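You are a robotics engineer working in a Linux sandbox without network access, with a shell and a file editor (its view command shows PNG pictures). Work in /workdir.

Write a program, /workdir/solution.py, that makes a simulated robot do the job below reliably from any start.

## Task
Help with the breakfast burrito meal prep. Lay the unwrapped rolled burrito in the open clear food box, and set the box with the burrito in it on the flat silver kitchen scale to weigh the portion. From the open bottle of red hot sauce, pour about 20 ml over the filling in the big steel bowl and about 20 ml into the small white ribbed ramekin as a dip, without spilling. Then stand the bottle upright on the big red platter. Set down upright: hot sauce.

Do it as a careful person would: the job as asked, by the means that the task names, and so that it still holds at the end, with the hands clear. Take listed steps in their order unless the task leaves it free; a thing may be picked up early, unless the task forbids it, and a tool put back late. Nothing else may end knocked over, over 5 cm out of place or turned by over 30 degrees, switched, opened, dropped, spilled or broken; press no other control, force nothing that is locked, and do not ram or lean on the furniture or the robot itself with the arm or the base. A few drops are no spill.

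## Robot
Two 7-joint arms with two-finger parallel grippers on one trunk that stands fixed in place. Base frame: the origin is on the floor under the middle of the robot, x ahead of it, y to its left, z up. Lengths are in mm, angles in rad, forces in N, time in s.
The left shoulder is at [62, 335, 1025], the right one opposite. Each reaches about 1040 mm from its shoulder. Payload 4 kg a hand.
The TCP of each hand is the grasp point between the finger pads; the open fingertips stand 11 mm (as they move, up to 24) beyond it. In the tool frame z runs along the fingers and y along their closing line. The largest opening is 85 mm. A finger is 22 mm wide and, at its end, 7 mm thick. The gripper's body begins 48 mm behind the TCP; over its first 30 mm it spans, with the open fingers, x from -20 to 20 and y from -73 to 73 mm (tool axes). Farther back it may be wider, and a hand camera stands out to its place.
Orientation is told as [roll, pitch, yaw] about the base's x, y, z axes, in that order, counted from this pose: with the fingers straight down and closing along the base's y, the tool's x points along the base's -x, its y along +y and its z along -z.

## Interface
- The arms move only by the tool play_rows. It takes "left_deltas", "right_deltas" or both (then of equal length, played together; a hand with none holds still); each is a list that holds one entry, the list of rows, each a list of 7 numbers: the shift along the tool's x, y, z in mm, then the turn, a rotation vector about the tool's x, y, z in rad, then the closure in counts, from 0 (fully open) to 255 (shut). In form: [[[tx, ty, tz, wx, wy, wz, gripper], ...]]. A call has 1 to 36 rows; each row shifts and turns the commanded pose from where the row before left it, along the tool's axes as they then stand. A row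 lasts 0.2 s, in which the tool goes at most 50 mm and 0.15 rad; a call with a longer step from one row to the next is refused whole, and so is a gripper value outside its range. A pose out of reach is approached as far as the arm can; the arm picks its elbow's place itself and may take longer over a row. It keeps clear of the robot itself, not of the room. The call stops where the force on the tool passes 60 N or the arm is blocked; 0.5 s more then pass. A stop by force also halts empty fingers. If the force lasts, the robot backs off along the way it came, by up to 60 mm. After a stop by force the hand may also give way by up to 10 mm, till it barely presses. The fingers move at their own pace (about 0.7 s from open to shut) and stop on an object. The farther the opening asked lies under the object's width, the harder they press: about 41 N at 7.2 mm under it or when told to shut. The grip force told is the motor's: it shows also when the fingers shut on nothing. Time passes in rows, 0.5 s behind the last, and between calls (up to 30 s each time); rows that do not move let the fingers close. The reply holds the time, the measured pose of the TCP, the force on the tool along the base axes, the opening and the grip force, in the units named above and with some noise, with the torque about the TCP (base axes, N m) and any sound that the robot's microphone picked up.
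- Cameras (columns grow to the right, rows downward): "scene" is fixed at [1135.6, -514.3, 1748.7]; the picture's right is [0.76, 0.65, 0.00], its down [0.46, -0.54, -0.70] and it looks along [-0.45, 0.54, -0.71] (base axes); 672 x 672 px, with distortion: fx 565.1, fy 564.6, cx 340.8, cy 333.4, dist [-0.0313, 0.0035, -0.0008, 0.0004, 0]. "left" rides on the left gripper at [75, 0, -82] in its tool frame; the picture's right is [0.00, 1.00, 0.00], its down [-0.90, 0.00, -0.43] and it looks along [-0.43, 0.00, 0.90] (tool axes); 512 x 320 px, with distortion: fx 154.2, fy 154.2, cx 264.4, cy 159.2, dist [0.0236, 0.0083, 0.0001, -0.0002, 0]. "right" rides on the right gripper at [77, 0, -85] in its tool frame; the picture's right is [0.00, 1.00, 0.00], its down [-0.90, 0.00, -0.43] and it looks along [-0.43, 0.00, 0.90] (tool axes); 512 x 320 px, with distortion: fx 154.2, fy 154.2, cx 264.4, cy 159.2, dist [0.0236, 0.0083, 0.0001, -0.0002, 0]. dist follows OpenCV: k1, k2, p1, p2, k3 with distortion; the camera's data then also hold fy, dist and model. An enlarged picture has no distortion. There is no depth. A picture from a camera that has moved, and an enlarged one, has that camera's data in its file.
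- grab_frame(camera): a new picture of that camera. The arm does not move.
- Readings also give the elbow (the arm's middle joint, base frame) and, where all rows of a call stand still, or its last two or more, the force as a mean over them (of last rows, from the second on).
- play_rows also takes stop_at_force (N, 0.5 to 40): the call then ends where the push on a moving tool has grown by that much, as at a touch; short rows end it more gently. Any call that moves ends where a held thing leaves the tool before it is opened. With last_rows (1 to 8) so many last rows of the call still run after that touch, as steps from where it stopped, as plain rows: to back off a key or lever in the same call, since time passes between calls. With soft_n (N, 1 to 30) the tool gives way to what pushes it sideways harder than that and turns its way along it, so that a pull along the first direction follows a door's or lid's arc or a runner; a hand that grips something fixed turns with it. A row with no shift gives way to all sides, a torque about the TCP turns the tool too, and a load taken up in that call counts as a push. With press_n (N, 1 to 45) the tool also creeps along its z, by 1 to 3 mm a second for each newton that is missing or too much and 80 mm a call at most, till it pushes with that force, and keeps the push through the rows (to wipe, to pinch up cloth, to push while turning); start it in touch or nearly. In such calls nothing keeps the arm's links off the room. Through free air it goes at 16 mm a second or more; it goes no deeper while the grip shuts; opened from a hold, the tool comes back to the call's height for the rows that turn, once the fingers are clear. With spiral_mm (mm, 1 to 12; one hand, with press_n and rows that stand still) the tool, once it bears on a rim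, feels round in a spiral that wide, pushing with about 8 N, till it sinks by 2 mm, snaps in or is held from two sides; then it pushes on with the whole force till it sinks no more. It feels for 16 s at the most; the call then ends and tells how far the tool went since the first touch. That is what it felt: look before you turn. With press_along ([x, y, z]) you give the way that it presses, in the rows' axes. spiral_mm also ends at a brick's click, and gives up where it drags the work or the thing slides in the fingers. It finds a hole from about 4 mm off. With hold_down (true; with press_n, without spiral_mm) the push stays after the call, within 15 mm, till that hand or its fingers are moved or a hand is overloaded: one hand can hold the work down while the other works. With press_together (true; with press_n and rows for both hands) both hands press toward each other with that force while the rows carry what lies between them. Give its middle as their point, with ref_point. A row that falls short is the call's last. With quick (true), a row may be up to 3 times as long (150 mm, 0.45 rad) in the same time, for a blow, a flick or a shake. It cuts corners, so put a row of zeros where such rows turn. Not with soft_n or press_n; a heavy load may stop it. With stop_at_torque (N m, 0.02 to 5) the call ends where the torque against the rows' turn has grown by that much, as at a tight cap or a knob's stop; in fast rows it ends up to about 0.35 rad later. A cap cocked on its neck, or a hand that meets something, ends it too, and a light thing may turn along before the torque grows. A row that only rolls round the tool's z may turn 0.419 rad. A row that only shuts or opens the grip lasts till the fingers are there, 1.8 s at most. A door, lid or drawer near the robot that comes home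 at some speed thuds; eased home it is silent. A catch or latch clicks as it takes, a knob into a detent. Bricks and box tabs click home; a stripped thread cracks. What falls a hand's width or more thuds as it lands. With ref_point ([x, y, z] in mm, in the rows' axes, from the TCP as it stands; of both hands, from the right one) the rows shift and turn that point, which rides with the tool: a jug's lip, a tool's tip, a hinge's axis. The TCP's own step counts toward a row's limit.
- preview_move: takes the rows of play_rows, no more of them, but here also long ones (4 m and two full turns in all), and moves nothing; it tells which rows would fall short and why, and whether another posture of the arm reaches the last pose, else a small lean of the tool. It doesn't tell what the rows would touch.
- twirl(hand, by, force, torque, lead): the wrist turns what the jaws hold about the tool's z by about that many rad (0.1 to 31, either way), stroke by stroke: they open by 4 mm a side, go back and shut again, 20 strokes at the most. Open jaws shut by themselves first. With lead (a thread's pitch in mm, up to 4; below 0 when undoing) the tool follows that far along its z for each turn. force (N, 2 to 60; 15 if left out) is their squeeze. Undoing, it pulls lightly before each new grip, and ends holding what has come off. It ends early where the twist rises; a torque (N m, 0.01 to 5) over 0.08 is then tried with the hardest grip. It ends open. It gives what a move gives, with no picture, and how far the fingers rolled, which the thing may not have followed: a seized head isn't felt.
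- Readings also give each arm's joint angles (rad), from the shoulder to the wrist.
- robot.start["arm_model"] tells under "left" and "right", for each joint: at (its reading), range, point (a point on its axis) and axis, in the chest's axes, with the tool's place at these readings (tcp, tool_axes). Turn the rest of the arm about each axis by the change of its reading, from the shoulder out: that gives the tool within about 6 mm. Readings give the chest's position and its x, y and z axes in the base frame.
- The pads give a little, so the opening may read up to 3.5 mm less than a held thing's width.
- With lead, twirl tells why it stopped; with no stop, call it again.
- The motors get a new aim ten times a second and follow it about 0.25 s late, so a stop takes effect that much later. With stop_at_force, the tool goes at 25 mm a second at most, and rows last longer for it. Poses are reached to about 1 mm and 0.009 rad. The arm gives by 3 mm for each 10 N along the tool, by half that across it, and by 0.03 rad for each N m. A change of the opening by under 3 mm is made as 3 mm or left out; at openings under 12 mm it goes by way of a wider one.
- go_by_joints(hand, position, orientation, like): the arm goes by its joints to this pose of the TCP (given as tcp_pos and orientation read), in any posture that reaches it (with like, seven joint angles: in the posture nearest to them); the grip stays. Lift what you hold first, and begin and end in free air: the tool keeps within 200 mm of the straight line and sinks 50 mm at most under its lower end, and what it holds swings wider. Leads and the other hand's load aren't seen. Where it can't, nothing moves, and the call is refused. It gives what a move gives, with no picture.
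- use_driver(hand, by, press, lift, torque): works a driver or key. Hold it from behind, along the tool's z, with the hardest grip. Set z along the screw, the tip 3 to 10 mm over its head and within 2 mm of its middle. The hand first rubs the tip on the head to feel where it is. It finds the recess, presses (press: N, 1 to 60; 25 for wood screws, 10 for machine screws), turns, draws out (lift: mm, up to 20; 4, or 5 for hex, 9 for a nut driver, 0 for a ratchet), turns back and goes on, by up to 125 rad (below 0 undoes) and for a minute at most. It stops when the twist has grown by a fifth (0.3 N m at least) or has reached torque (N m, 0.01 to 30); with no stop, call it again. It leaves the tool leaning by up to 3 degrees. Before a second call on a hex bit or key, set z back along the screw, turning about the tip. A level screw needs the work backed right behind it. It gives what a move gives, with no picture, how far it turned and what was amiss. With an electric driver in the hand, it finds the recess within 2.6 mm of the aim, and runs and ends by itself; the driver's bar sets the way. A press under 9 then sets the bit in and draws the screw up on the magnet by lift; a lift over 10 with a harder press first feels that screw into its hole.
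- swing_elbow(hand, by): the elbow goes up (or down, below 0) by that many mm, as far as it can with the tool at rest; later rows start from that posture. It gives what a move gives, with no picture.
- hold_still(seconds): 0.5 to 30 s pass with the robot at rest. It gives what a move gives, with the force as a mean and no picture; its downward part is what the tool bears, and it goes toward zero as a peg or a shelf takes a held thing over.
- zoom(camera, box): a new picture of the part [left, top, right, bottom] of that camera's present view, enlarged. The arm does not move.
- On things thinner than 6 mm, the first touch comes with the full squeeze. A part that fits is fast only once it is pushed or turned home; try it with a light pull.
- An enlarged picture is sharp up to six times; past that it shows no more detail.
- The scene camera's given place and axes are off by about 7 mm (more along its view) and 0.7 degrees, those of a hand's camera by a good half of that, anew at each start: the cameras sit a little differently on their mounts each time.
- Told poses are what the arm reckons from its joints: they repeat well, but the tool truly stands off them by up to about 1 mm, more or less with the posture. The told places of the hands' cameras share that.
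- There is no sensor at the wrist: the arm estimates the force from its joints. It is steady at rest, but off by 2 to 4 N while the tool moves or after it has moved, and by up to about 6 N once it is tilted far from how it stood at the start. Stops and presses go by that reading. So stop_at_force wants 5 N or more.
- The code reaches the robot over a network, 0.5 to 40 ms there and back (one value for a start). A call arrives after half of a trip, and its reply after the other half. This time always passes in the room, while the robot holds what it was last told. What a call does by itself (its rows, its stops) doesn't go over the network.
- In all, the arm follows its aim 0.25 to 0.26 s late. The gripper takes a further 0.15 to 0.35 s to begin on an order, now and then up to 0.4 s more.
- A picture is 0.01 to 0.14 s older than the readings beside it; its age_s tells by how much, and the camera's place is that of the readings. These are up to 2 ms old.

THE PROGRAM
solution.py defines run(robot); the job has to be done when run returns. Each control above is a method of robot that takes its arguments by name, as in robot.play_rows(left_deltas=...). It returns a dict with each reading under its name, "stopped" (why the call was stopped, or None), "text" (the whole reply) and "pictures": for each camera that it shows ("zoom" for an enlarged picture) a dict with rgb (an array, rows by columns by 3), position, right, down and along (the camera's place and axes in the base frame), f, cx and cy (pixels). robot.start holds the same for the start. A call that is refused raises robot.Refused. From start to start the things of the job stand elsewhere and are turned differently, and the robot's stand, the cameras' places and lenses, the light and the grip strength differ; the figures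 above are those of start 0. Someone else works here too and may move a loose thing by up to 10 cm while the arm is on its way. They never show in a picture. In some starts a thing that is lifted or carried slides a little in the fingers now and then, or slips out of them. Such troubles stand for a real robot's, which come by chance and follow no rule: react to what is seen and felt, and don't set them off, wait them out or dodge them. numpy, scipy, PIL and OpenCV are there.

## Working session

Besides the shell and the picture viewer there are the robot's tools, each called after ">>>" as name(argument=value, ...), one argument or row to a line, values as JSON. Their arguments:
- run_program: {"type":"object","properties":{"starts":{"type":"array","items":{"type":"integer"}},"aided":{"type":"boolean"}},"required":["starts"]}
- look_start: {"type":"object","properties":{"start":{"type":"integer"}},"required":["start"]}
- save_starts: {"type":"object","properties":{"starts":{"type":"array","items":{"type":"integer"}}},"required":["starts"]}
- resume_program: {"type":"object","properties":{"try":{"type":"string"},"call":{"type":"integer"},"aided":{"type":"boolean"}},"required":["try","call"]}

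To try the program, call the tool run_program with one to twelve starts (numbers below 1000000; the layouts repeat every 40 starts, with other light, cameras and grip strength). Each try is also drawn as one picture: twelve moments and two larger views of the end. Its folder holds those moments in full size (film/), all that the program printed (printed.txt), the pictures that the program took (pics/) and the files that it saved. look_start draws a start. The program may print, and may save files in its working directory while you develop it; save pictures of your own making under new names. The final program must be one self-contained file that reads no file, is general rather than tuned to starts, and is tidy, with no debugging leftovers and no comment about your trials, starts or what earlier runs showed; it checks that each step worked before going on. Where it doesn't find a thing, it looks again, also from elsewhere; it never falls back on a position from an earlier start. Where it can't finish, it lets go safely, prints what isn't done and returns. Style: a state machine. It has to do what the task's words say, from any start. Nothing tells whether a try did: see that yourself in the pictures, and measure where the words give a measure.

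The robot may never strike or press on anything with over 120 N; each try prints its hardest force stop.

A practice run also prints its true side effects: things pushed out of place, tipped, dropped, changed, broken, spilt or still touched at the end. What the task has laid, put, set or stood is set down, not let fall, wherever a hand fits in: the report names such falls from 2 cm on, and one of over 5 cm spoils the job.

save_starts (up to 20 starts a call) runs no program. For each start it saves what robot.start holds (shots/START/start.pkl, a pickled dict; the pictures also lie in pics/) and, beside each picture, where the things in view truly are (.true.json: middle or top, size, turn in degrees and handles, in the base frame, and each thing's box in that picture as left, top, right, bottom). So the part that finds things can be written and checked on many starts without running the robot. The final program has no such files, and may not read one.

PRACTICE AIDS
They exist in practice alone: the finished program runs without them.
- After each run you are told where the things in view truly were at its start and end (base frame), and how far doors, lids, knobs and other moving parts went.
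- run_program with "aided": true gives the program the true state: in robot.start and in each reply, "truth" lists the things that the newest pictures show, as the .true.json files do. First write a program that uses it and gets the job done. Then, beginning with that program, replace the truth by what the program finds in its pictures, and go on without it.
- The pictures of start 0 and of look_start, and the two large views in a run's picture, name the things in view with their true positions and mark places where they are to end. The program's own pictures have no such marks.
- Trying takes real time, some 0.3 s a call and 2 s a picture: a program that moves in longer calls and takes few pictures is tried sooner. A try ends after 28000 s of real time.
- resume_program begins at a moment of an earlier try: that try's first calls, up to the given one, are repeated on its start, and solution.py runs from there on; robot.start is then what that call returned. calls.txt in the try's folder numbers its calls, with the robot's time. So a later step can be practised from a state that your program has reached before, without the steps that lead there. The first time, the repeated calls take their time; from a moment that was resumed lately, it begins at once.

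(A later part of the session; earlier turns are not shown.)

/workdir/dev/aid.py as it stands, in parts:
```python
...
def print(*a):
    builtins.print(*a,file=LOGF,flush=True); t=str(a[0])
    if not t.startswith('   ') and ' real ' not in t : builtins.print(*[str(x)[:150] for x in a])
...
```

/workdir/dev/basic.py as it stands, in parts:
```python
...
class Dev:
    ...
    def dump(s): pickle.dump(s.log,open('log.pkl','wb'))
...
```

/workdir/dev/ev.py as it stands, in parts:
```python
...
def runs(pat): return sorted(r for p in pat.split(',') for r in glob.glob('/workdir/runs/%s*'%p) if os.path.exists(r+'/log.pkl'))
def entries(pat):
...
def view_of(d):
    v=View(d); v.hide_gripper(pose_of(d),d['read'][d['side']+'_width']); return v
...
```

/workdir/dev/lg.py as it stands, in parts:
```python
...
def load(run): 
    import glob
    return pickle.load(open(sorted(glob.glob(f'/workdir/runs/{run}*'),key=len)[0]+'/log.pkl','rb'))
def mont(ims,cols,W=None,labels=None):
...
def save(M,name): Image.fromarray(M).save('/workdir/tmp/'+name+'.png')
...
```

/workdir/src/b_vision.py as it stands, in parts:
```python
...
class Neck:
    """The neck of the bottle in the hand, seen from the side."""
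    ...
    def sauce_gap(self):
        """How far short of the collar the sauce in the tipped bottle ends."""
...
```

View /workdir/tmp/m.png

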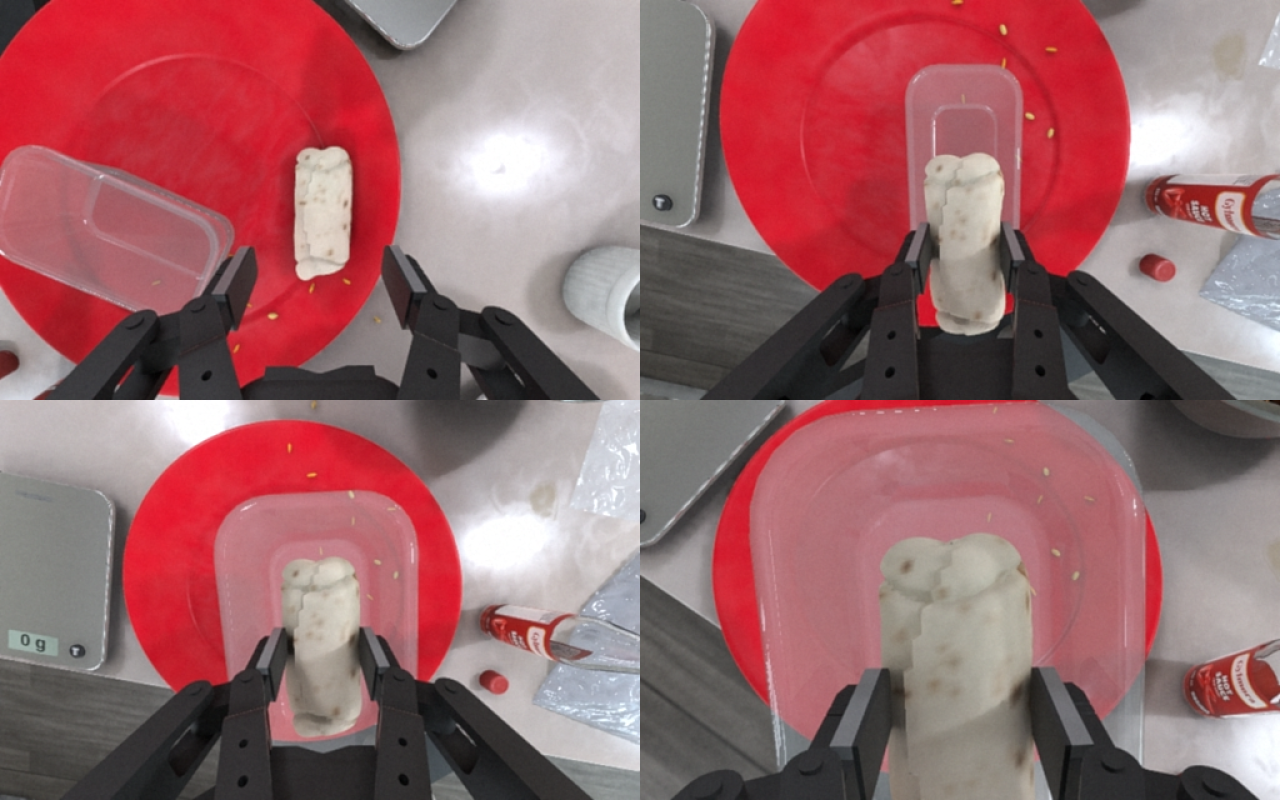

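```bash
cd /workdir && for s in 5 8; do echo "== $s"; cat runs/016_start$s/log.txt | cut -c1-200; done
```

```text
== 5
SURVEY t0.0 real 3 left [0.54, 0.06, 0.0, 1.23, 0.0, 1.86, 2.61]
   lead platter [-18.  -5.   0.] 0
   joints t10.8 left [ 289.4  657.7 1230. ]
   joints t18.6 right [ 460.  -285.9 1290.1]
   lead platter [-2.  3.  0.] 0
   lead bowl [-18.   1.   0.] 158.0
   lead scale [-16.  -6.   0.] 0.0
   lead ramekin [-18.  -4.   0.] 0
   lead burrito [ 0. -4.  0.] -1.6214641573261765
   lead bottle [-17.  -9.   0.] 0
   lead box [-14.  -7.   0.] 3.000000000000017
TAKE_BOX t26.1 real 233 left [-0.49, -0.1, -0.5, 1.28, -0.1, 1.43, 0.08]
   sight t59.3 burrito True score 0.82 err [-2.  2.  0.] 1.4
   sight t61.8 platter True score 0.93 err [ 1. -1.  0.] 0.0
   sight t65.8 box True score 0.55 err [ 1. -1.  0.] 1.0
   sight t69.0 box True score 0.44 err [ 3. -3.  0.] 1.0
STAGE_BOX t77.2 real 306 left [-0.42, 0.92, -0.6, 0.94, 0.32, 0.7, 0.4]
   sight t90.2 box True score 0.86 err [ 0.  -1.8  0. ] 0.0
TAKE_BURRITO t90.2 real 331 left [0.18, 0.28, -0.52, 1.84, 0.39, 0.36, -0.12]
   sight t93.2 burrito True score 0.80 err [-3.  3.  0.] 1.4
   sight t97.0 burrito True score 0.85 err [-2.  2.  0.] 0.4
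LAY_BURRITO t106.6 real 376 left [0.09, 0.89, -0.58, 0.84, 0.31, 1.22, 0.43]
   sight t109.4 box True score 0.56 err [ 0.  -3.8  0. ] 2.0
   sight t118.6 box True score 0.73 err [0.  4.2 0. ] 0.0
   sight t118.6 burrito True score 0.74 err [-5.   3.2 -1. ] -0.6
TAKE_BOX t118.6 real 426 left [0.24, 0.61, -0.56, 1.06, 0.31, 1.23, 0.02]
   sight t123.1 scale True score 0.91 err [ 1. -1.  0.] 0.0
   sight t127.1 box True score 0.69 err [-2.  -3.8  0. ] 0.0
   sight t127.1 burrito True score 0.78 err [-6.   3.2 -1. ] -1.6
   sight t131.1 box True score 0.73 err [-2.   0.2  0. ] 0.0
WEIGH_BOX t139.3 real 474 left [0.36, 0.68, -0.6, 1.16, 0.52, 1.22, -0.16]
   sight t142.8 scale True score 0.72 err [ 0. -2.  0.] 0.0
   sight t150.9 box True score 0.56 err [-2.  3.  0.] -1.0
TAKE_BOTTLE t150.9 real 503 left [-0.02, 0.42, -0.4, 1.28, 0.36, 1.32, -0.39]
   sight t154.2 ramekin True score 0.88 err [-4. -2.  0.] 0.0
   sight t157.5 bowl True score 0.77 err [0. 1. 0.] 2.0
   sight t160.3 bottle True score 0.21 err [-1. -2.  0.] 0.0
   joints t167.4 left [ 629.7 -260.8 1200. ]
   sight t168.9 bottle True score 0.21 err [ 1. -1.  0.] 0.0
   sight t171.6 bottle True score 0.16 err [ 2. -4.  0.] 0.0
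   neck t179.2 tilt 0.25 True slide 0.5 gap 59.8 w 44.4 true [ 83.9  -0.2 -23.4] tilt 0
POUR t179.2 real 559 left
   neck t187.2 tilt 44.83 True slide 0.0 gap 58.2 w 44.4 true [ 83.9  -0.1 -23. ] tilt 45
   sight t187.2 bowl True score 0.59 err [ -7. -23.   0.] 2.0
   neck t194.6 tilt 44.94 True slide 0.2 gap 57.8 w 44.4 true [ 83.    0.4 -23.4] tilt 45
   sight t194.6 bowl True score 0.55 err [-14.   3.   0.] 2.0
   neck t201.8 tilt 44.81 True slide 0.2 gap 55.5 w 44.4 true [ 83.9  -0.4 -23. ] tilt 45
   sight t201.8 bowl True score 0.62 err [ 1. 14.  0.] 2.0
   pour [-70.   26.9 170. ] [-19.4 -75. ]
   neck t204.3 tilt 72.13 True slide 0.2 gap 49.5 w 44.4 true [ 84.2   0.3 -22.9] tilt 72
   neck t205.5 tilt 75.76 True slide 0.2 gap 45.5 w 44.4 true [ 84.2   0.4 -23.1] tilt 76
   neck t206.7 tilt 79.10 True slide 0.5 gap 43.0 w 44.4 true [ 83.8   0.6 -23.4] tilt 79
   neck t207.8 tilt 81.11 True slide 0.5 gap 41.0 w 44.4 true [ 83.6   0.8 -23. ] tilt 81
   neck t208.7 tilt 83.04 True slide 0.2 gap 37.5 w 44.4 true [ 84.2   0.7 -22.9] tilt 83
   neck t209.5 tilt 84.29 True slide 0.2 gap 35.0 w 44.4 true [ 84.3   0.2 -23.3] tilt 84
   neck t210.3 tilt 85.10 True slide 0.5 gap 33.5 w 44.4 true [ 84.7  -0.1 -22.9] tilt 85
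   neck t211.1 tilt 85.68 True slide 0.2 gap 31.5 w 44.4 true [ 83.5   0.1 -23.3] tilt 86
   neck t211.8 tilt 86.18 True slide 0.2 gap 29.8 w 44.4 true [ 83.4   0.3 -23.5] tilt 86
   neck t212.6 tilt 86.51 True slide 0.5 gap 28.0 w 44.4 true [ 84.2   0.8 -23.3] tilt 86
   neck t213.3 tilt 87.14 True slide 0.0 gap 18.5 w 44.4 true [ 83.9   0.2 -23.5] tilt 87
GAUGE bowl 87.04
POUR t219.1 real 723 left
   neck t225.8 tilt 44.92 True slide 0.8 gap 15.8 w 44.4 true [ 83.6  -0.  -23.4] tilt 45
   sight t225.8 ramekin True score 0.89 err [-3.  2.  0.] 0.0
   pour [  0.   0. 100.] [ -8.5 -75. ]
   neck t228.3 tilt 72.08 True slide 0.5 gap 50.8 w 44.4 true [ 84.2   0.4 -23.3] tilt 72
   neck t229.5 tilt 75.71 True slide 0.0 gap 47.8 w 44.4 true [ 84.2   0.7 -23.2] tilt 76
   neck t230.7 tilt 79.59 True slide 0.0 gap 43.5 w 44.4 true [ 83.6   0.8 -23. ] tilt 80
   neck t231.8 tilt 82.01 True slide 0.5 gap 39.8 w 44.4 true [ 84.1   0.1 -23.6] tilt 82
   neck t232.6 tilt 83.81 True slide 0.2 gap 36.8 w 44.4 true [ 83.8   0.8 -23.2] tilt 84
   neck t233.3 tilt 84.74 True slide 0.0 gap 34.0 w 44.4 true [ 83.5   0.5 -23.1] tilt 85
   neck t234.1 tilt 85.54 True slide 0.2 gap 31.8 w 44.4 true [ 84.   -0.  -23.3] tilt 85
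   neck t234.8 tilt 85.96 True slide 0.2 gap 10.0 w 44.4 true [ 83.7   0.6 -23.2] tilt 86
GAUGE ramekin 85.79
STAND_BOTTLE t240.2 real 827 left [-0.44, 0.98, -0.61, 1.13, 0.53, -0.13, 0.0]
   neck t245.5 tilt 0.19 True slide 0.5 gap 40.5 w 44.4 true [ 83.3  -0.5 -23.7] tilt 0
   sight t254.6 bottle True score 0.26 err [ 1. -2.  0.] 0.0
INSPECT t254.6 real 860 left [0.19, 0.18, -0.39, 2.25, -0.1, -0.6, 0.14]
   joints t260.2 left [ 502.5   66.1 1200. ]
   sight t261.5 bottle True score 0.35 err [-1. -2.  0.] 0.0
   sight t262.6 platter True score 0.98 err [ 0. -1.  0.] 0.0
   sight t265.4 scale True score 0.85 err [ 1. -1.  0.] 0.0
   sight t267.5 box True score 0.68 err [ 2. -3.  0.] 2.0
   sight t267.5 burrito True score 0.79 err [-5. -4. -1.] -1.8
FINISH t267.5 real 889 left [-0.03, -0.26, -0.04, 2.04, -0.03, 0.64, 0.04]
The job is done.
== 8
SURVEY t0.0 real 6 left [0.68, -0.02, 0.2, 1.31, 0.0, 1.85, 2.66]
   lead platter [ 28. -11.   0.] 0
   joints t11.2 left [ 289.4  657.7 1230. ]
   joints t19.1 right [ 574.3 -249.6 1290.1]
   lead platter [0. 5. 0.] 0
   lead bowl [ 8. -5.  0.] 158.0
   lead scale [22. -4.  0.] 0.0
   lead ramekin [2. 2. 0.] 0
   lead burrito [2. 2. 0.] 4.608191672787505
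   lead bottle [ 27. -14.   0.] 0
   lead box [6. 5. 0.] -0.9999999999999887
TAKE_BOX t27.1 real 229 left [-0.37, 0.1, -0.48, 1.11, 0.08, 1.41, -0.06]
   sight t60.1 burrito True score 0.80 err [-1.  4.  0.] 1.6
   sight t62.5 platter True score 0.93 err [4. 0. 0.] 0.0
   sight t66.3 box True score 0.63 err [3. 4. 0.] 0.0
   sight t69.1 box True score 0.60 err [3. 3. 0.] 0.0
STAGE_BOX t77.5 real 287 left [-0.14, 0.87, -0.22, 0.95, 0.5, 0.68, -0.31]
   sight t90.5 box True score 0.78 err [ 2.  -0.1  0. ] 0.0
TAKE_BURRITO t90.5 real 314 left [0.74, 0.39, -0.12, 1.64, 0.8, 0.71, -1.05]
   sight t94.0 burrito True score 0.80 err [-1.  5.  0.] 1.6
   sight t98.1 burrito True score 0.88 err [-1.  3.  0.] 1.6
LAY_BURRITO t108.2 real 362 left [0.1, 0.99, -0.38, 0.58, 0.13, 1.35, 0.61]
   sight t112.3 box True score 0.63 err [-2.  -2.1  0. ] 1.0
   sight t121.7 box True score 0.76 err [-1.  -1.1  0. ] 0.0
   sight t121.7 burrito True score 0.72 err [ 1.   1.9 -1. ] -0.5
TAKE_BOX t121.7 real 417 left [0.2, 0.96, -0.58, 0.37, 0.16, 1.84, 1.45]
   sight t128.2 scale True score 0.91 err [2. 1. 0.] 0.0
   sight t132.1 box True score 0.61 err [ 7.  -0.1  0. ] 0.0
   sight t132.1 burrito True score 0.70 err [ 7.   6.9 -1. ] 2.5
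   sight t137.9 box True score 0.66 err [-2.  -1.1  0. ] 0.0
WEIGH_BOX t146.4 real 470 left [-0.05, 0.78, -0.88, 1.1, 0.41, 1.31, 1.3]
   sight t152.5 scale True score 0.74 err [23. 23.  0.] -89.0
   sight t155.3 scale True score 0.74 err [24. 28.  0.] -90.0
   sight t163.3 box True score 0.56 err [-5.  6.  0.] -2.0
TAKE_BOTTLE t163.3 real 508 left [-0.06, 0.52, -0.29, 1.11, 0.3, 1.35, -0.2]
   sight t166.6 ramekin True score 0.90 err [-2.  1.  0.] 0.0
   sight t168.9 bowl True score 0.80 err [2. 2. 0.] 4.0
   sight t171.6 bottle True score 0.15 err [1. 0. 0.] 0.0
   joints t177.9 left [ 609.  -180.7 1200. ]
   sight t179.4 bottle True score 0.13 err [ 1. -1.  0.] 0.0
   sight t181.9 bottle True score 0.18 err [ 2. -2.  0.] 0.0
   neck t189.9 tilt 0.12 True slide -0.8 gap 58.5 w 44.0 true [ 82.8  -0.6 -24.5] tilt 0
POUR t189.9 real 560 left
   neck t197.5 tilt 44.88 True slide -1.0 gap 59.8 w 44.0 true [ 82.4   0.3 -24.2] tilt 45
   sight t197.5 bowl True score 0.68 err [ 5. 16.  0.] 4.0
   pour [-70.9  24.4 170. ] [-30.1 -75. ]
   neck t200.1 tilt 71.60 True slide -1.2 gap 52.0 w 44.0 true [ 82.8  -0.3 -24.6] tilt 72
   neck t201.3 tilt 75.72 True slide -1.2 gap 44.8 w 44.0 true [ 83.1  -0.1 -24. ] tilt 76
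   neck t202.5 tilt 78.55 True slide -1.2 gap 46.8 w 44.0 true [ 82.8   0.1 -24.3] tilt 79
   neck t203.6 tilt 82.18 True slide -1.5 gap 40.0 w 44.0 true [ 82.3  -0.5 -24.1] tilt 82
   neck t204.4 tilt 83.56 True slide -1.2 gap 36.0 w 44.0 true [ 82.2   0.4 -24. ] tilt 84
   neck t205.2 tilt 84.64 True slide -1.2 gap 35.2 w 44.0 true [ 83.   -0.2 -24.8] tilt 85
   neck t205.9 tilt 85.56 True slide -1.5 gap 32.8 w 44.0 true [ 82.3   0.  -24.4] tilt 86
   neck t206.7 tilt 86.14 True slide -1.5 gap 30.8 w 44.0 true [ 82.2  -0.2 -24.1] tilt 86
   neck t207.5 tilt 86.60 True slide -1.5 gap 25.0 w 44.0 true [ 82.6   0.2 -24.3] tilt 87
   neck t208.2 tilt 87.22 True slide -1.5 gap 19.2 w 44.0 true [ 82.9  -0.1 -24.8] tilt 87
GAUGE bowl 87.14
POUR t213.8 real 680 left
   neck t219.3 tilt 44.52 True slide -0.8 gap 43.8 w 44.0 true [ 82.9   0.2 -24.7] tilt 44
   sight t219.3 ramekin True score 0.91 err [-1.  3.  0.] 0.0
   pour [  0.   0. 100.] [-16.7 -75. ]
   neck t221.8 tilt 71.63 True slide -1.2 gap 29.2 w 44.0 true [ 82.6   0.4 -24.3] tilt 72
   neck t222.6 tilt 72.29 True slide -1.5 gap 29.0 w 44.0 true [ 82.2  -0.3 -24.3] tilt 72
   neck t223.3 tilt 72.29 True slide -1.5 gap 29.0 w 44.0 true [ 82.9   0.2 -24.4] tilt 72
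   neck t224.1 tilt 72.90 True slide -1.2 gap 29.2 w 44.0 true [ 82.3   0.2 -24.4] tilt 73
   neck t224.9 tilt 73.69 True slide -1.2 gap 29.0 w 44.0 true [ 83.1  -0.3 -24.1] tilt 74
   neck t225.6 tilt 73.69 True slide -1.2 gap 28.8 w 44.0 true [ 82.4   0.2 -23.7] tilt 74
   neck t226.4 tilt 74.64 True slide -1.5 gap 29.0 w 44.0 true [ 82.3  -0.4 -24. ] tilt 75
   neck t227.1 tilt 74.53 True slide -1.5 gap 28.8 w 44.0 true [ 82.8   0.4 -24.4] tilt 75
   neck t227.9 tilt 75.28 True slide -1.5 gap 28.8 w 44.0 true [ 82.5   0.5 -24.6] tilt 75
   neck t228.7 tilt 75.63 True slide -1.5 gap 28.8 w 44.0 true [ 82.7   0.1 -24.8] tilt 76
   neck t229.4 tilt 76.32 True slide -1.2 gap 28.8 w 44.0 true [ 82.5   0.4 -23.9] tilt 76
   neck t230.2 tilt 76.57 True slide -1.5 gap 28.5 w 44.0 true [ 83.2  -0.4 -24.1] tilt 77
   neck t230.9 tilt 76.86 True slide -1.8 gap 28.5 w 44.0 true [ 82.5   0.2 -23.9] tilt 77
   neck t231.7 tilt 77.72 True slide -1.8 gap 28.5 w 44.0 true [ 82.2   0.4 -24.3] tilt 78
   neck t232.5 tilt 77.72 True slide -1.2 gap 28.8 w 44.0 true [ 82.1  -0.2 -24.7] tilt 78
   neck t233.2 tilt 78.46 True slide -1.5 gap 28.5 w 44.0 true [ 82.5   0.1 -23.9] tilt 78
   neck t234.0 tilt 78.80 True slide -1.2 gap 28.5 w 44.0 true [ 83.   -0.7 -24.1] tilt 79
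   neck t234.8 tilt 79.40 True slide -1.5 gap 28.2 w 44.0 true [ 82.5  -0.1 -24. ] tilt 79
   neck t235.5 tilt 79.40 True slide -1.5 gap 28.2 w 44.0 true [ 82.6   0.1 -24.3] tilt 79
   neck t236.3 tilt 80.11 True slide -1.5 gap 28.2 w 44.0 true [ 82.6  -0.1 -24.5] tilt 80
   neck t237.1 tilt 80.50 True slide -1.5 gap 28.2 w 44.0 true [ 82.7  -0.5 -24.7] tilt 80
   neck t237.8 tilt 81.17 True slide -1.5 gap 28.0 w 44.0 true [ 82.1  -0.  -24.2] tilt 81
   neck t238.6 tilt 81.52 True slide -1.5 gap 28.2 w 44.0 true [ 82.8  -0.  -24.4] tilt 81
   neck t239.4 tilt 82.13 True slide -1.5 gap 28.2 w 44.0 true [ 82.9   0.5 -24.7] tilt 82
   neck t240.3 tilt 82.67 True slide -1.2 gap 28.2 w 44.0 true [ 83.   -0.1 -24.7] tilt 83
   neck t241.1 tilt 83.22 True slide -1.5 gap 28.2 w 44.0 true [ 82.5  -0.4 -23.9] tilt 83
   neck t241.8 tilt 83.22 True slide -1.5 gap 28.2 w 44.0 true [ 82.4  -0.5 -24. ] tilt 83
   neck t242.6 tilt 83.89 True slide -1.2 gap 28.2 w 44.0 true [ 82.1  -0.1 -24.1] tilt 84
   neck t243.3 tilt 84.32 True slide -1.5 gap 28.0 w 44.0 true [ 82.3   0.1 -24. ] tilt 84
   neck t244.1 tilt 84.88 True slide -1.2 gap 28.5 w 44.0 true [ 82.9  -0.2 -24.4] tilt 85
   neck t244.9 tilt 84.88 True slide -1.5 gap 28.2 w 44.0 true [ 82.2  -0.3 -24.3] tilt 85
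   neck t245.7 tilt 85.63 True slide -0.8 gap 28.5 w 44.0 true [ 82.8   0.2 -24.4] tilt 86
   neck t246.4 tilt 85.97 True slide -1.2 gap 28.0 w 44.0 true [ 82.8   0.4 -24.5] tilt 86
   neck t247.2 tilt 86.61 True slide -1.5 gap 27.8 w 44.0 true [ 82.7   0.3 -24.8] tilt 87
   neck t248.0 tilt 87.22 True slide -1.2 gap 23.5 w 44.0 true [ 82.9   0.2 -24.6] tilt 87
   neck t249.5 tilt 87.32 True slide -0.8 gap 10.0 w 44.0 true [ 82.6   0.2 -24.1] tilt 87
GAUGE ramekin 87.25
STAND_BOTTLE t254.8 real 877 left [-0.33, 0.95, -0.64, 1.23, 0.34, -0.18, 0.2]
   neck t258.8 tilt 0.35 True slide -0.5 gap 40.2 w 44.0 true [ 83.    0.4 -24.5] tilt 0
   sight t268.1 bottle True score 0.22 err [ 3. -2.  0.] 0.0
INSPECT t268.1 real 902 left [0.04, 0.25, -0.46, 2.18, -0.15, -0.58, 0.21]
   joints t273.9 left [ 551.1  102.9 1200. ]
   sight t276.0 bottle True score 0.33 err [1. 1. 0.] 0.0
   sight t277.1 platter True score 0.98 err [5. 0. 0.] 0.0
   sight t280.0 scale True score 0.82 err [2. 2. 0.] -180.0
   sight t282.3 box True score 0.65 err [3. 0. 0.] 2.0
   sight t282.3 burrito True score 0.77 err [-4. -2. -1.] -0.7
TAKE_BOX t282.3 real 931 left [0.14, -0.13, 0.19, 1.94, 0.08, 0.59, -0.08]
   sight t284.7 scale True score 0.85 err [2. 1. 0.] -180.0
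   sight t287.6 box True score 0.64 err [3. 0. 0.] 2.0
   sight t287.6 burrito True score 0.78 err [-4. -2. -1.] -1.7
   sight t291.0 box True score 0.54 err [-3.  6.  0.] -1.0
WEIGH_BOX t299.1 real 965 left [0.16, 0.55, 0.2, 1.23, 0.01, 1.15, 0.02]
   sight t300.4 scale True score 0.85 err [ 0. -1.  0.] -180.0
   sight t308.5 box True score 0.49 err [-2.  5.  0.] 0.0
INSPECT t308.5 real 987 left [0.25, 0.4, 0.2, 1.29, 0.06, 1.26, -0.07]
   sight t311.9 bottle True score 0.31 err [2. 1. 0.] 0.0
   sight t312.9 platter True score 0.98 err [4. 0. 0.] 0.0
   sight t315.8 scale True score 0.87 err [3. 0. 0.] -180.0
   sight t317.8 box True score 0.63 err [ 2. -1.  0.] 1.0
   sight t317.8 burrito True score 0.79 err [-4. -1. -1.] -1.7
FINISH t317.8 real 1010 left [0.22, -0.23, 0.22, 2.01, 0.15, 0.62, -0.14]
The job is done.
```

```bash
cd /workdir && python - <<'E'
import pickle,glob,numpy as np
for r in sorted(glob.glob('runs/01[456]*')):
    try: L=pickle.load(open(r+'/log.pkl','rb'))
    except Exception as e: continue
    S=[d for d in L if d['tag']=='sight']
    for i,d in enumerate(S):
        if d['load']=='burrito' and i+1<len(S) and S[i+1]['load']!='burrito':
            s=d['side']; a=d['read']; b=S[i+1]['read']; t=d['truth']; u=S[i+1]['truth']
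            print(r[5:],'held w',a[s+'_width'],'F',a[s+'_gripper_force'],'pitch %.0f'%(90-np.degrees(abs(a[s+'_orientation'][1]))),'hang %.1f'%(a[s+'_tcp_pos'][2]-t['rolled burrito']['centre'][2]),'| after w',b[s+'_width'],'z %.1f'%(b[s+'_tcp_pos'][2]-110-914),'box',np.array(u['food box']['centre'])-t['food box']['centre'],u['food box']['yaw']-t['food box']['yaw'],'burr-box',np.array(u['rolled burrito']['centre'])-u['food box']['centre'])
    ram=[(d['read']['time'],d['truth']['ramekin']['centre']) for d in L if 'ramekin' in d['truth']]
    for (t0,p0),(t1,p1) in zip(ram,ram[1:]):
        if np.linalg.norm(np.subtract(p0,p1))>1.5: print('    ramekin moved',t0,p0,t1,p1)
E
```

```text
014_start4 held w 38.3 F 3.5 pitch 65 hang 19.5 | after w 44.6 z 48.9 box [3. 1. 0.] 0.0 burr-box [  5.  -2. -11.]
015_start0 held w 38.1 F 3.5 pitch 72 hang 18.9 | after w 44.2 z 46.7 box [-1.  0.  0.] 0.0 burr-box [  5.  -4. -11.]
015_start1 held w 38.0 F 3.6 pitch 72 hang 19.4 | after w 43.9 z 47.1 box [ 0. -1.  0.] 0.0 burr-box [  4.   4. -11.]
015_start12 held w 36.0 F 3.5 pitch 72 hang 17.8 | after w 40.8 z 47.3 box [0. 0. 0.] 0.0 burr-box [  6.   0. -10.]
015_start17 held w 39.2 F 3.1 pitch 72 hang 20.9 | after w 44.0 z 47.2 box [ 0. -1.  0.] 0.0 burr-box [  4.   5. -11.]
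015_start2 held w 39.2 F 3.3 pitch 72 hang 19.4 | after w 44.5 z 47.0 box [0. 1. 0.] 0.0 burr-box [ -3.  -5. -11.]
015_start6 held w 37.6 F 3.7 pitch 65 hang 18.0 | after w 44.4 z 46.2 box [-1.  0.  0.] 0.0 burr-box [  3.   6. -11.]
016_start0 held w 38.1 F 3.6 pitch 73 hang 17.5 | after w 44.2 z 44.6 box [0. 0. 0.] 0.0 burr-box [  4.  -7. -11.]
    ramekin moved 68.1 [878.0, 170.0, 933.0] 88.9 [879.0, 164.0, 933.0]
016_start1 held w 38.0 F 3.9 pitch 72 hang 18.4 | after w 43.9 z 46.9 box [ 0. -2.  0.] 0.0 burr-box [  8.   4. -11.]
016_start2 held w 41.6 F 2.2 pitch 72 hang 20.7 | after w 46.7 z 46.5 box [  1.   3. 110.] 0.0 burr-box [-1.  2. -9.]
016_start3 held w 35.6 F 4.4 pitch 65 hang 17.5 | after w 40.8 z 45.0 box [-5.  1.  0.] 0.0 burr-box [-13.  -4. -10.]
016_start5 held w 38.9 F 3.0 pitch 72 hang 20.7 | after w 44.8 z 48.9 box [ 0. -1.  0.] 0.0 burr-box [  9.  -1. -11.]
016_start7 held w 37.8 F 3.5 pitch 72 hang 18.3 | after w 44.1 z 45.4 box [ 3. -2.  0.] 1.0 burr-box [  0.  -7. -11.]
016_start8 held w 39.7 F 2.5 pitch 72 hang 19.8 | after w 44.3 z 46.2 box [0. 0. 0.] 0.0 burr-box [  4.  -7. -11.]
016_start9 held w 38.9 F 3.0 pitch 72 hang 19.4 | after w 44.6 z 47.1 box [0. 1. 0.] 0.0 burr-box [  6.   4. -11.]
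```

```bash
cd /workdir && python - <<'E'
import sys; sys.path.insert(0,'dev')
from lg import *
import pickle
L8=pickle.load(open('runs/016_start8/log.pkl','rb')); L5=pickle.load(open('runs/016_start5/log.pkl','rb'))
def at(L,tag,*ts): return [min((d for d in L if d['tag']==tag),key=lambda d:abs(d['read']['time']-t)) for t in ts]
S=at(L8,'sight',152.5,280.0)+at(L5,'sight',187.2)+at(L8,'neck',208.2,221.8,248.0,249.5)+at(L5,'neck',213.3,225.8,234.1,234.8,228.3)
save(mont([d['rgb'] for d in S],3,512,['%s t%.1f'%(d.get('name',''),d['read']['time']) for d in S]),'m')
E
```

```text
(no output)
```

View /workdir/tmp/m.png

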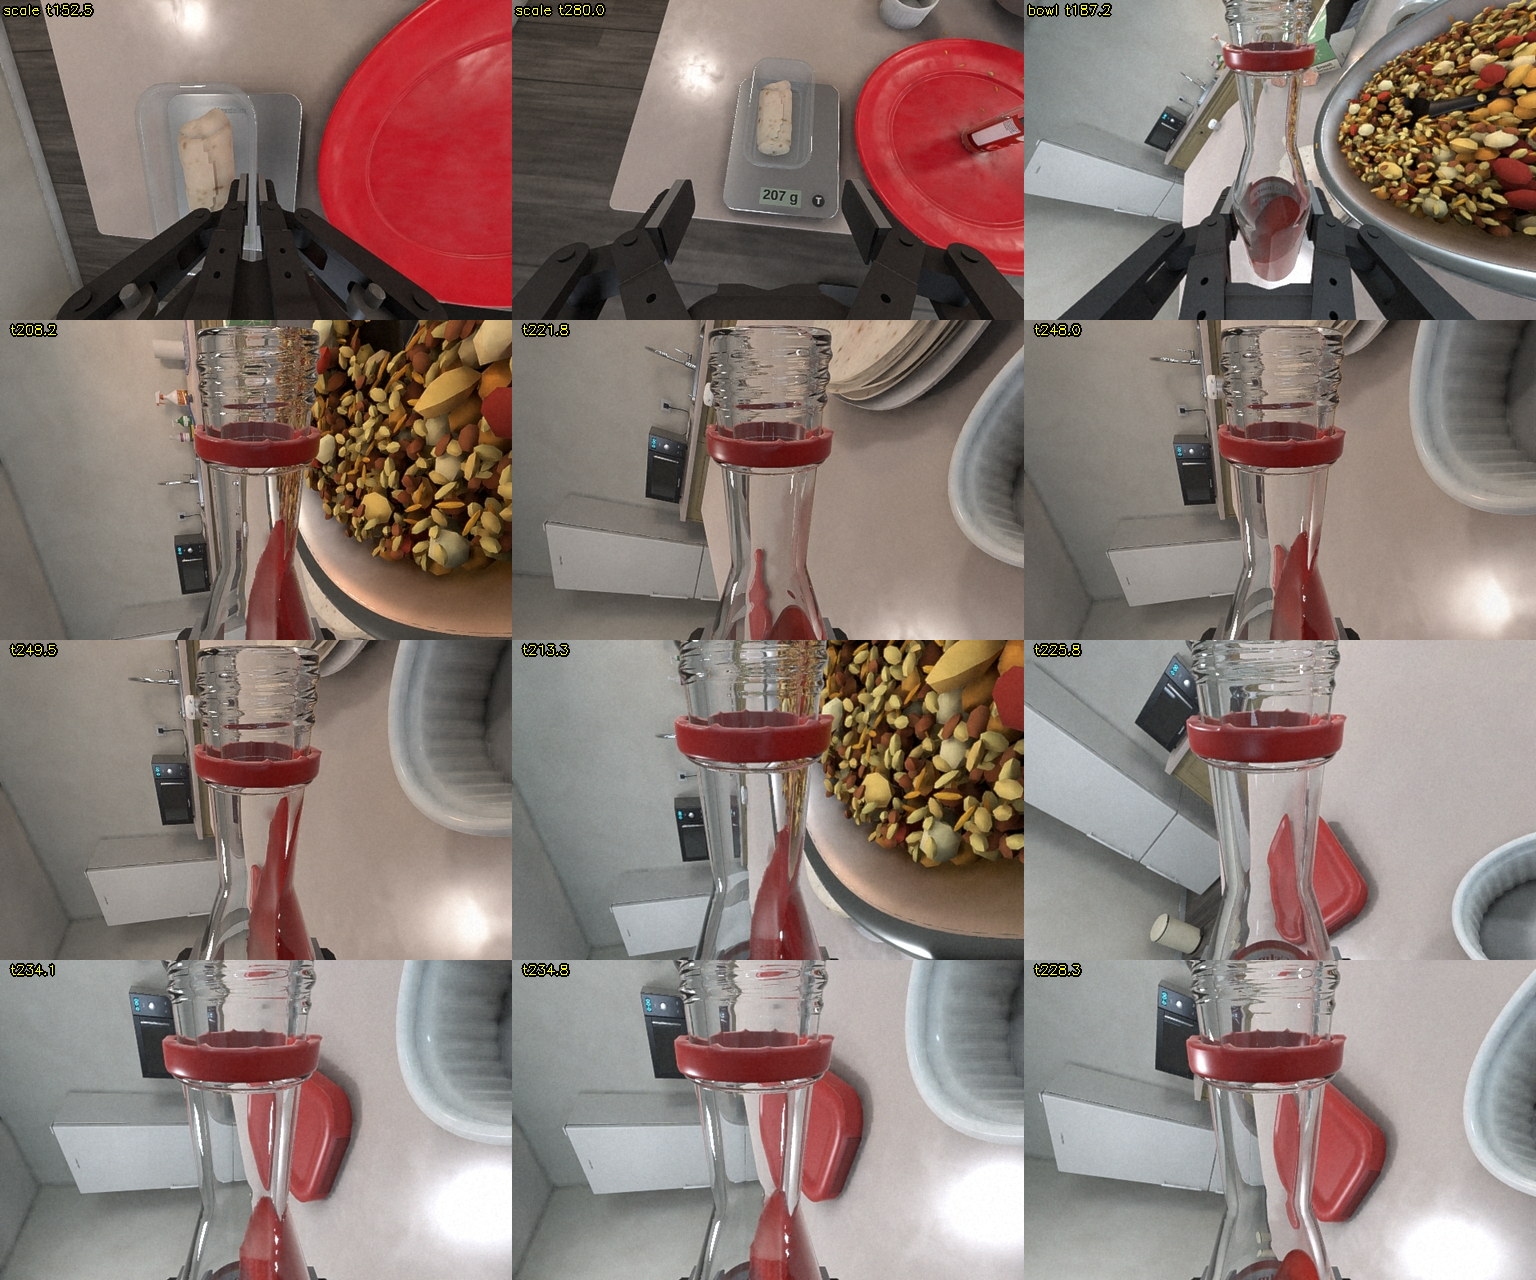

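```bash
cd /workdir/dev && cat nk.py | head -30; cat nk2.py; python -c "import matplotlib; print(matplotlib.__version__)"; nproc; free -g | head -2
```

```text
import sys; sys.path.insert(0,'/workdir/dev')
from lg import *
exec(''.join(open('/workdir/src/'+f).read() for f in ('a_base.py','b_vision.py','c_plan.py','d_job.py')))
np.set_printoptions(precision=1,suppress=True,linewidth=200)
def pose_of(d):
    r=d['read']; s=d['side']; return Pose(np.array(r[s+'_tcp_pos']),Rotation.from_euler('xyz',r[s+'_orientation']).as_matrix()@FINGERS_DOWN)
if __name__=='__main__':
    L=[d for d in load(sys.argv[1]) if d['tag']=='neck']; ims=[]; zs=[]
    for d in L:
        P=pose_of(d); v=View(d); c=find_collar(v,d['guess'],d['axis']); zs.append(np.nan if c is None else P.local(c)[2])
        red,_=red_beside(v,d['guess'],d['axis'],np.arange(15,-15,-.25),np.arange(-22,22,.25))
        a=np.cross(d['guess']-v.position,d['axis']); a/=np.linalg.norm(a)
        rgb,_=v.sample(d['guess']+np.arange(15,-15,-.25)[:,None,None]*d['axis']+np.arange(-22,22,.25)[:,None]*a)
        ims.append(np.vstack([rgb,np.dstack([red*255]*3)]))
    print(np.array(zs)); sel=eval('np.s_['+sys.argv[2]+']'); save(mont(ims[sel],8,None,['%.1f'%z for z in zs[sel]]),'m')
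from ev import *
for r in runs(sys.argv[1]):
    o=[]
    for d in entries(os.path.basename(r)):
        if d['tag']=='neck' and d['load'] and d['run']==os.path.basename(r):
            P=pose_of(d); c=P.at([83.1,0,-22.3]); n=Neck(view_of(d),c,d['axis']); t=np.array(d['truth']['hot sauce bottle']['centre'])+74.5*d['axis']
            o.append('%s%.0f/%.0f:%.0f'%('' if n.found else '!',n.slide,(t-c)@d['axis'],n.sauce_gap()))
    print(r[-8:],' '.join(o))
2
               total        used        free      shared  buff/cache   available
Mem:               3           0           3           0           0           3Traceback (most recent call last):
  File "<string>", line 1, in <module>
    import matplotlib; print(matplotlib.__version__)
    ^^^^^^^^^^^^^^^^^
ModuleNotFoundError: No module named 'matplotlib'
```

```bash
cd /workdir/dev && cat > gp.py <<'E'
from ev import *
def series(pat):
    out=[]
    for r in runs(pat):
        cur=None
        for d in entries(os.path.basename(r)):
            if d['run']!=os.path.basename(r) or d['tag']!='neck' or not d['load']: continue
            tilt=np.degrees(np.arccos(d['axis'][2]))
            if tilt<65: cur=None; continue
            if cur is None: cur=[]; out.append((d['run'],d['side'],cur))
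            n=Neck(view_of(d),d['guess'],d['axis']); cur.append((d['read']['time'],tilt,n.sauce_gap()))
    return out
if __name__=='__main__':
    S=series(sys.argv[1]); pickle.dump(S,open('/workdir/tmp/series.pkl','wb'))
    for r,s,c in S:
        k=next((i for i,x in enumerate(c) if x[2]<=21),len(c)-1); t0=c[k][1] if k==0 else np.interp(21,(max(c[k][2],12),c[k-1][2]),(c[k][1],c[k-1][1]))
        print(r[:3],r[9:],s[0],'%.2f |'%t0,' '.join('%.1f:%.0f'%(t-t0,g) for _,t,g in c[:26]))
E
python gp.py 014,015,016
```

```text
014 4 l 88.22 | -16.4:57 -12.1:51 -8.5:45 -6.4:44 -4.6:42 -3.1:39 -2.4:36 -1.8:34 -1.4:33 -0.8:30 -0.4:26 0.1:20 3.9:10 0.2:39
014 4 l 91.60 | -19.7:53 -15.5:52 -11.8:43 -10.3:42 -8.4:42 -7.0:42 -6.1:42 -4.2:41 -3.2:41 -2.3:38 -0.8:36 -0.4:30 0.0:21 3.7:10 -0.0:40
016 0 r 88.61 | -16.7:54 -12.9:51 -8.8:46 -5.6:43 -3.7:39 -2.3:35 -1.1:34 -0.6:30 -0.3:24 0.5:15
016 0 r 88.97 | -17.0:56 -13.0:51 -8.7:46 -5.6:44 -2.9:38 -1.8:35 -1.0:32 -0.5:30 0.0:21 0.5:10
016 1 l 87.84 | -16.1:51 -12.0:46 -8.6:43 -6.3:42 -4.4:39 -3.1:36 -2.0:34 -1.2:30 -0.8:29 -0.8:28 -0.2:24 0.3:16
016 1 l 87.62 | -15.4:24 -15.5:24 -14.4:25 -14.4:25 -14.1:25 -13.4:25 -13.1:24 -12.4:24 -12.0:24 -11.6:24 -10.9:24 -10.5:24 -10.1:24 -9.8:24 -9.1:24 -8.7:24 -8.7:24 -8.1:24 -7.7:24 -7.0:24 -6.7:23 -6.2:23 -5.5:23 -5.1:23 -4.7:22 -4.2:23
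016 3 l 88.97 | -17.0:56 -12.9:48 -9.2:44 -6.6:43 -4.4:40 -2.6:37 -1.6:34 -1.1:30 -0.7:28 -0.1:24 0.3:15
016 3 l 88.79 | -16.8:34 -16.3:28 -15.8:28 -15.3:28 -14.7:28 -14.5:28 -13.9:28 -13.4:28 -13.4:28 -12.6:28 -12.2:28 -11.7:28 -11.4:28 -10.7:28 -10.4:28 -10.4:28 -9.5:28 -9.0:28 -8.6:28 -8.3:28 -7.6:28 -7.2:28 -6.7:28 -6.4:28 -6.0:28 -5.3:28
016 5 l 86.98 | -14.9:50 -11.2:46 -7.9:43 -5.9:41 -3.9:38 -2.7:35 -1.9:34 -1.3:32 -0.8:30 -0.5:28 0.2:18
016 5 l 85.77 | -13.7:51 -10.1:48 -6.2:44 -3.8:40 -2.0:37 -1.0:34 -0.2:32 0.2:10
016 7 l 88.59 | -17.0:54 -13.0:50 -8.9:44 -6.0:42 -4.2:40 -2.6:36 -1.6:33 -1.1:32 -0.3:27 0.1:18
016 7 l 86.61 | -15.1:25 -14.6:25 -14.2:25 -13.7:24 -13.3:24 -12.7:24 -12.3:24 -11.9:24 -11.3:24 -10.8:24 -10.4:24 -9.9:24 -9.5:24 -9.1:24 -8.5:23 -8.1:23 -7.6:23 -7.2:23 -6.6:23 -6.4:23 -6.2:23 -5.4:22 -4.9:22 -4.4:22 -4.0:22 -3.6:22
016 8 l 87.03 | -15.4:52 -11.3:45 -8.5:47 -4.9:40 -3.5:36 -2.4:35 -1.5:33 -0.9:31 -0.4:25 0.2:19
016 8 l 87.25 | -15.6:29 -15.0:29 -15.0:29 -14.3:29 -13.6:29 -13.6:29 -12.6:29 -12.7:29 -12.0:29 -11.6:29 -10.9:29 -10.7:28 -10.4:28 -9.5:28 -9.5:29 -8.8:28 -8.4:28 -7.8:28 -7.8:28 -7.1:28 -6.7:28 -6.1:28 -5.7:28 -5.1:28 -4.6:28 -4.0:28
016 9 l 88.72 | -16.7:56 -12.5:51 -8.5:45 -5.9:42 -3.6:39 -2.5:37 -1.1:32 -0.9:30 -0.2:23 0.5:14
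016 9 l 88.49 | -16.3:54 -12.4:52 -8.6:46 -4.9:41 -3.5:40 -2.1:35 -0.9:32 -0.2:30 -0.3:27 0.4:10
```

```bash
cd /workdir && python - <<'E'
import sys; sys.path.insert(0,'dev')
from lg import *
import pickle
S=[]
for s in (1,3,7):
    L=[d for d in pickle.load(open('runs/016_start%d/log.pkl'%s,'rb')) if d['tag']=='neck']
    T=[np.degrees(np.arccos(d['axis'][2])) for d in L]
    k=[i for i in range(1,len(L)) if T[i]>65 and T[i-1]<65][1]
    e=max(i for i in range(len(L)) if T[i]>65)
    S+=[(L[i],T[i]) for i in (k-1,k,(k+e)//2,e-3,e)]
save(mont([d['rgb'][:,100:420] for d,_ in S],5,300,['%.1f'%t for _,t in S]),'m')
E
```

```text
(no output)
```

View /workdir/tmp/m.png

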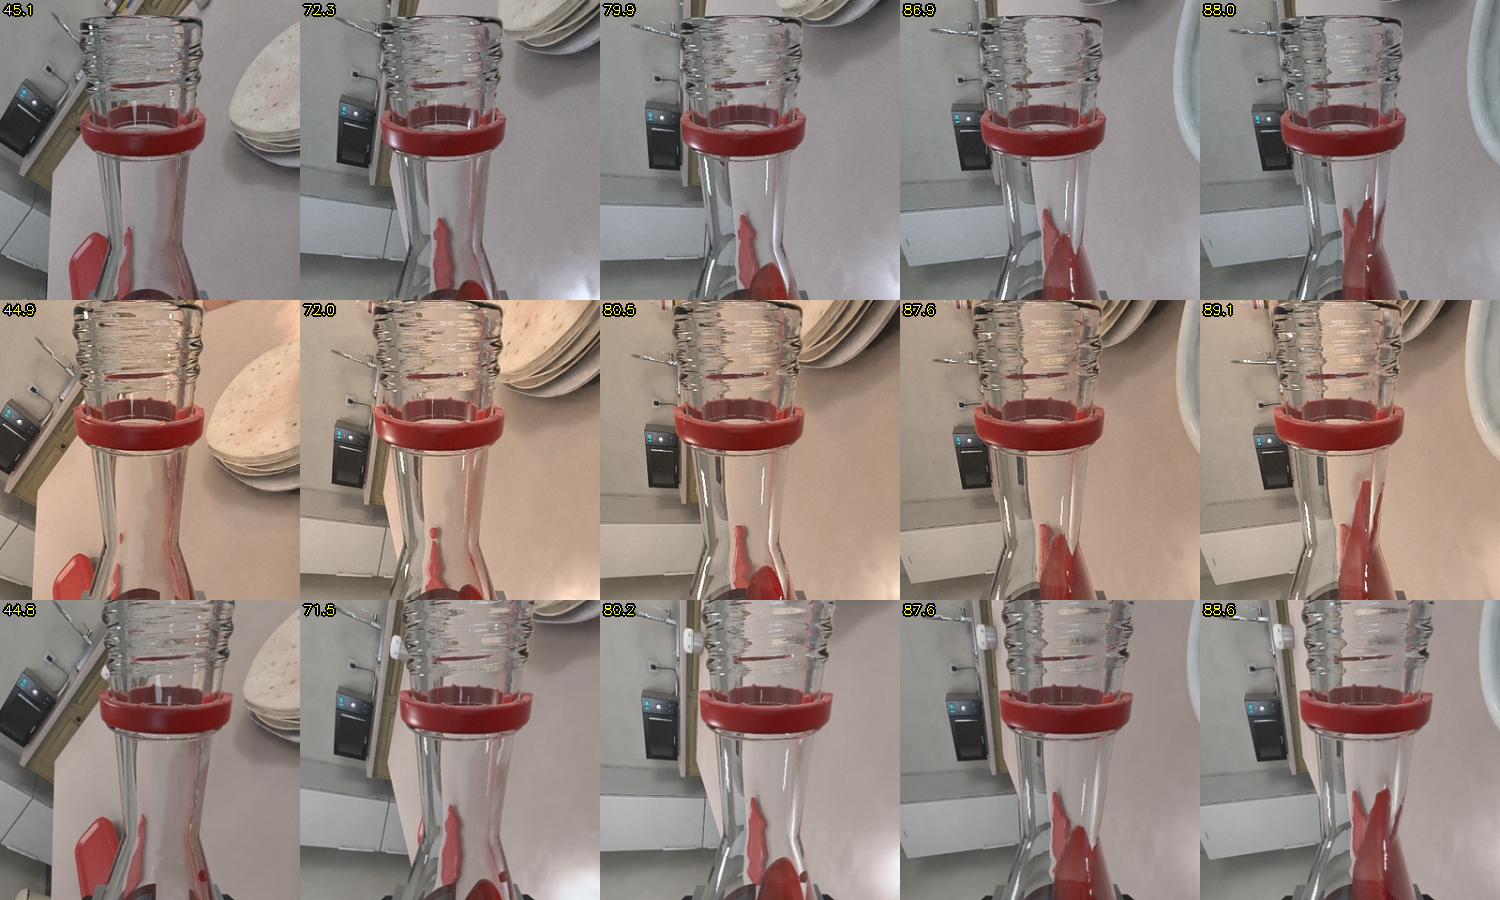

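```bash
cd /workdir && ls runs/014*/film runs/016_start0/film; python - <<'E'
import sys; sys.path.insert(0,'dev')
from lg import *
import pickle,glob
L=load('014'); print([(d['tag'],d.get('name'),d['read']['time']) for d in L[-22:]])
L0=pickle.load(open('runs/016_start0/log.pkl','rb'))
S=[d for d in L0 if d['tag']=='sight'][2:5]
ims=[d['rgb'] for d in S]+[d['rgb'] for d in L[-9:]]
save(mont(ims,4,384),'m')
E
```

```text
runs/014_start4/film:
00_0s.png
01_16s.png
02_38s.png
03_56s.png
04_75s.png
05_94s.png
06_106s.png
07_127s.png
08_153s.png
09_188s.png
10_228s.png
11_271s.png

runs/016_start0/film:
00_0s.png
01_19s.png
02_62s.png
03_74s.png
04_92s.png
05_109s.png
06_133s.png
07_158s.png
08_197s.png
09_220s.png
10_257s.png
11_290s.png
[('neck', None, 205.2), ('neck', None, 206.4), ('neck', None, 207.6), ('neck', None, 208.4), ('neck', None, 209.9), ('neck', None, 210.7), ('neck', None, 211.5), ('neck', None, 212.3), ('neck', None, 213.3), ('neck', None, 214.1), ('neck', None, 214.8), ('neck', None, 215.6), ('neck', None, 216.4), ('neck', None, 218.4), ('neck', None, 231.6), ('neck', None, 241.9), ('neck', None, 250.0), ('sight', 'bottle', 259.6), ('sight', 'platter', 260.5), ('sight', 'scale', 263.5), ('sight', 'box', 265.5), ('sight', 'burrito', 265.5)]
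```

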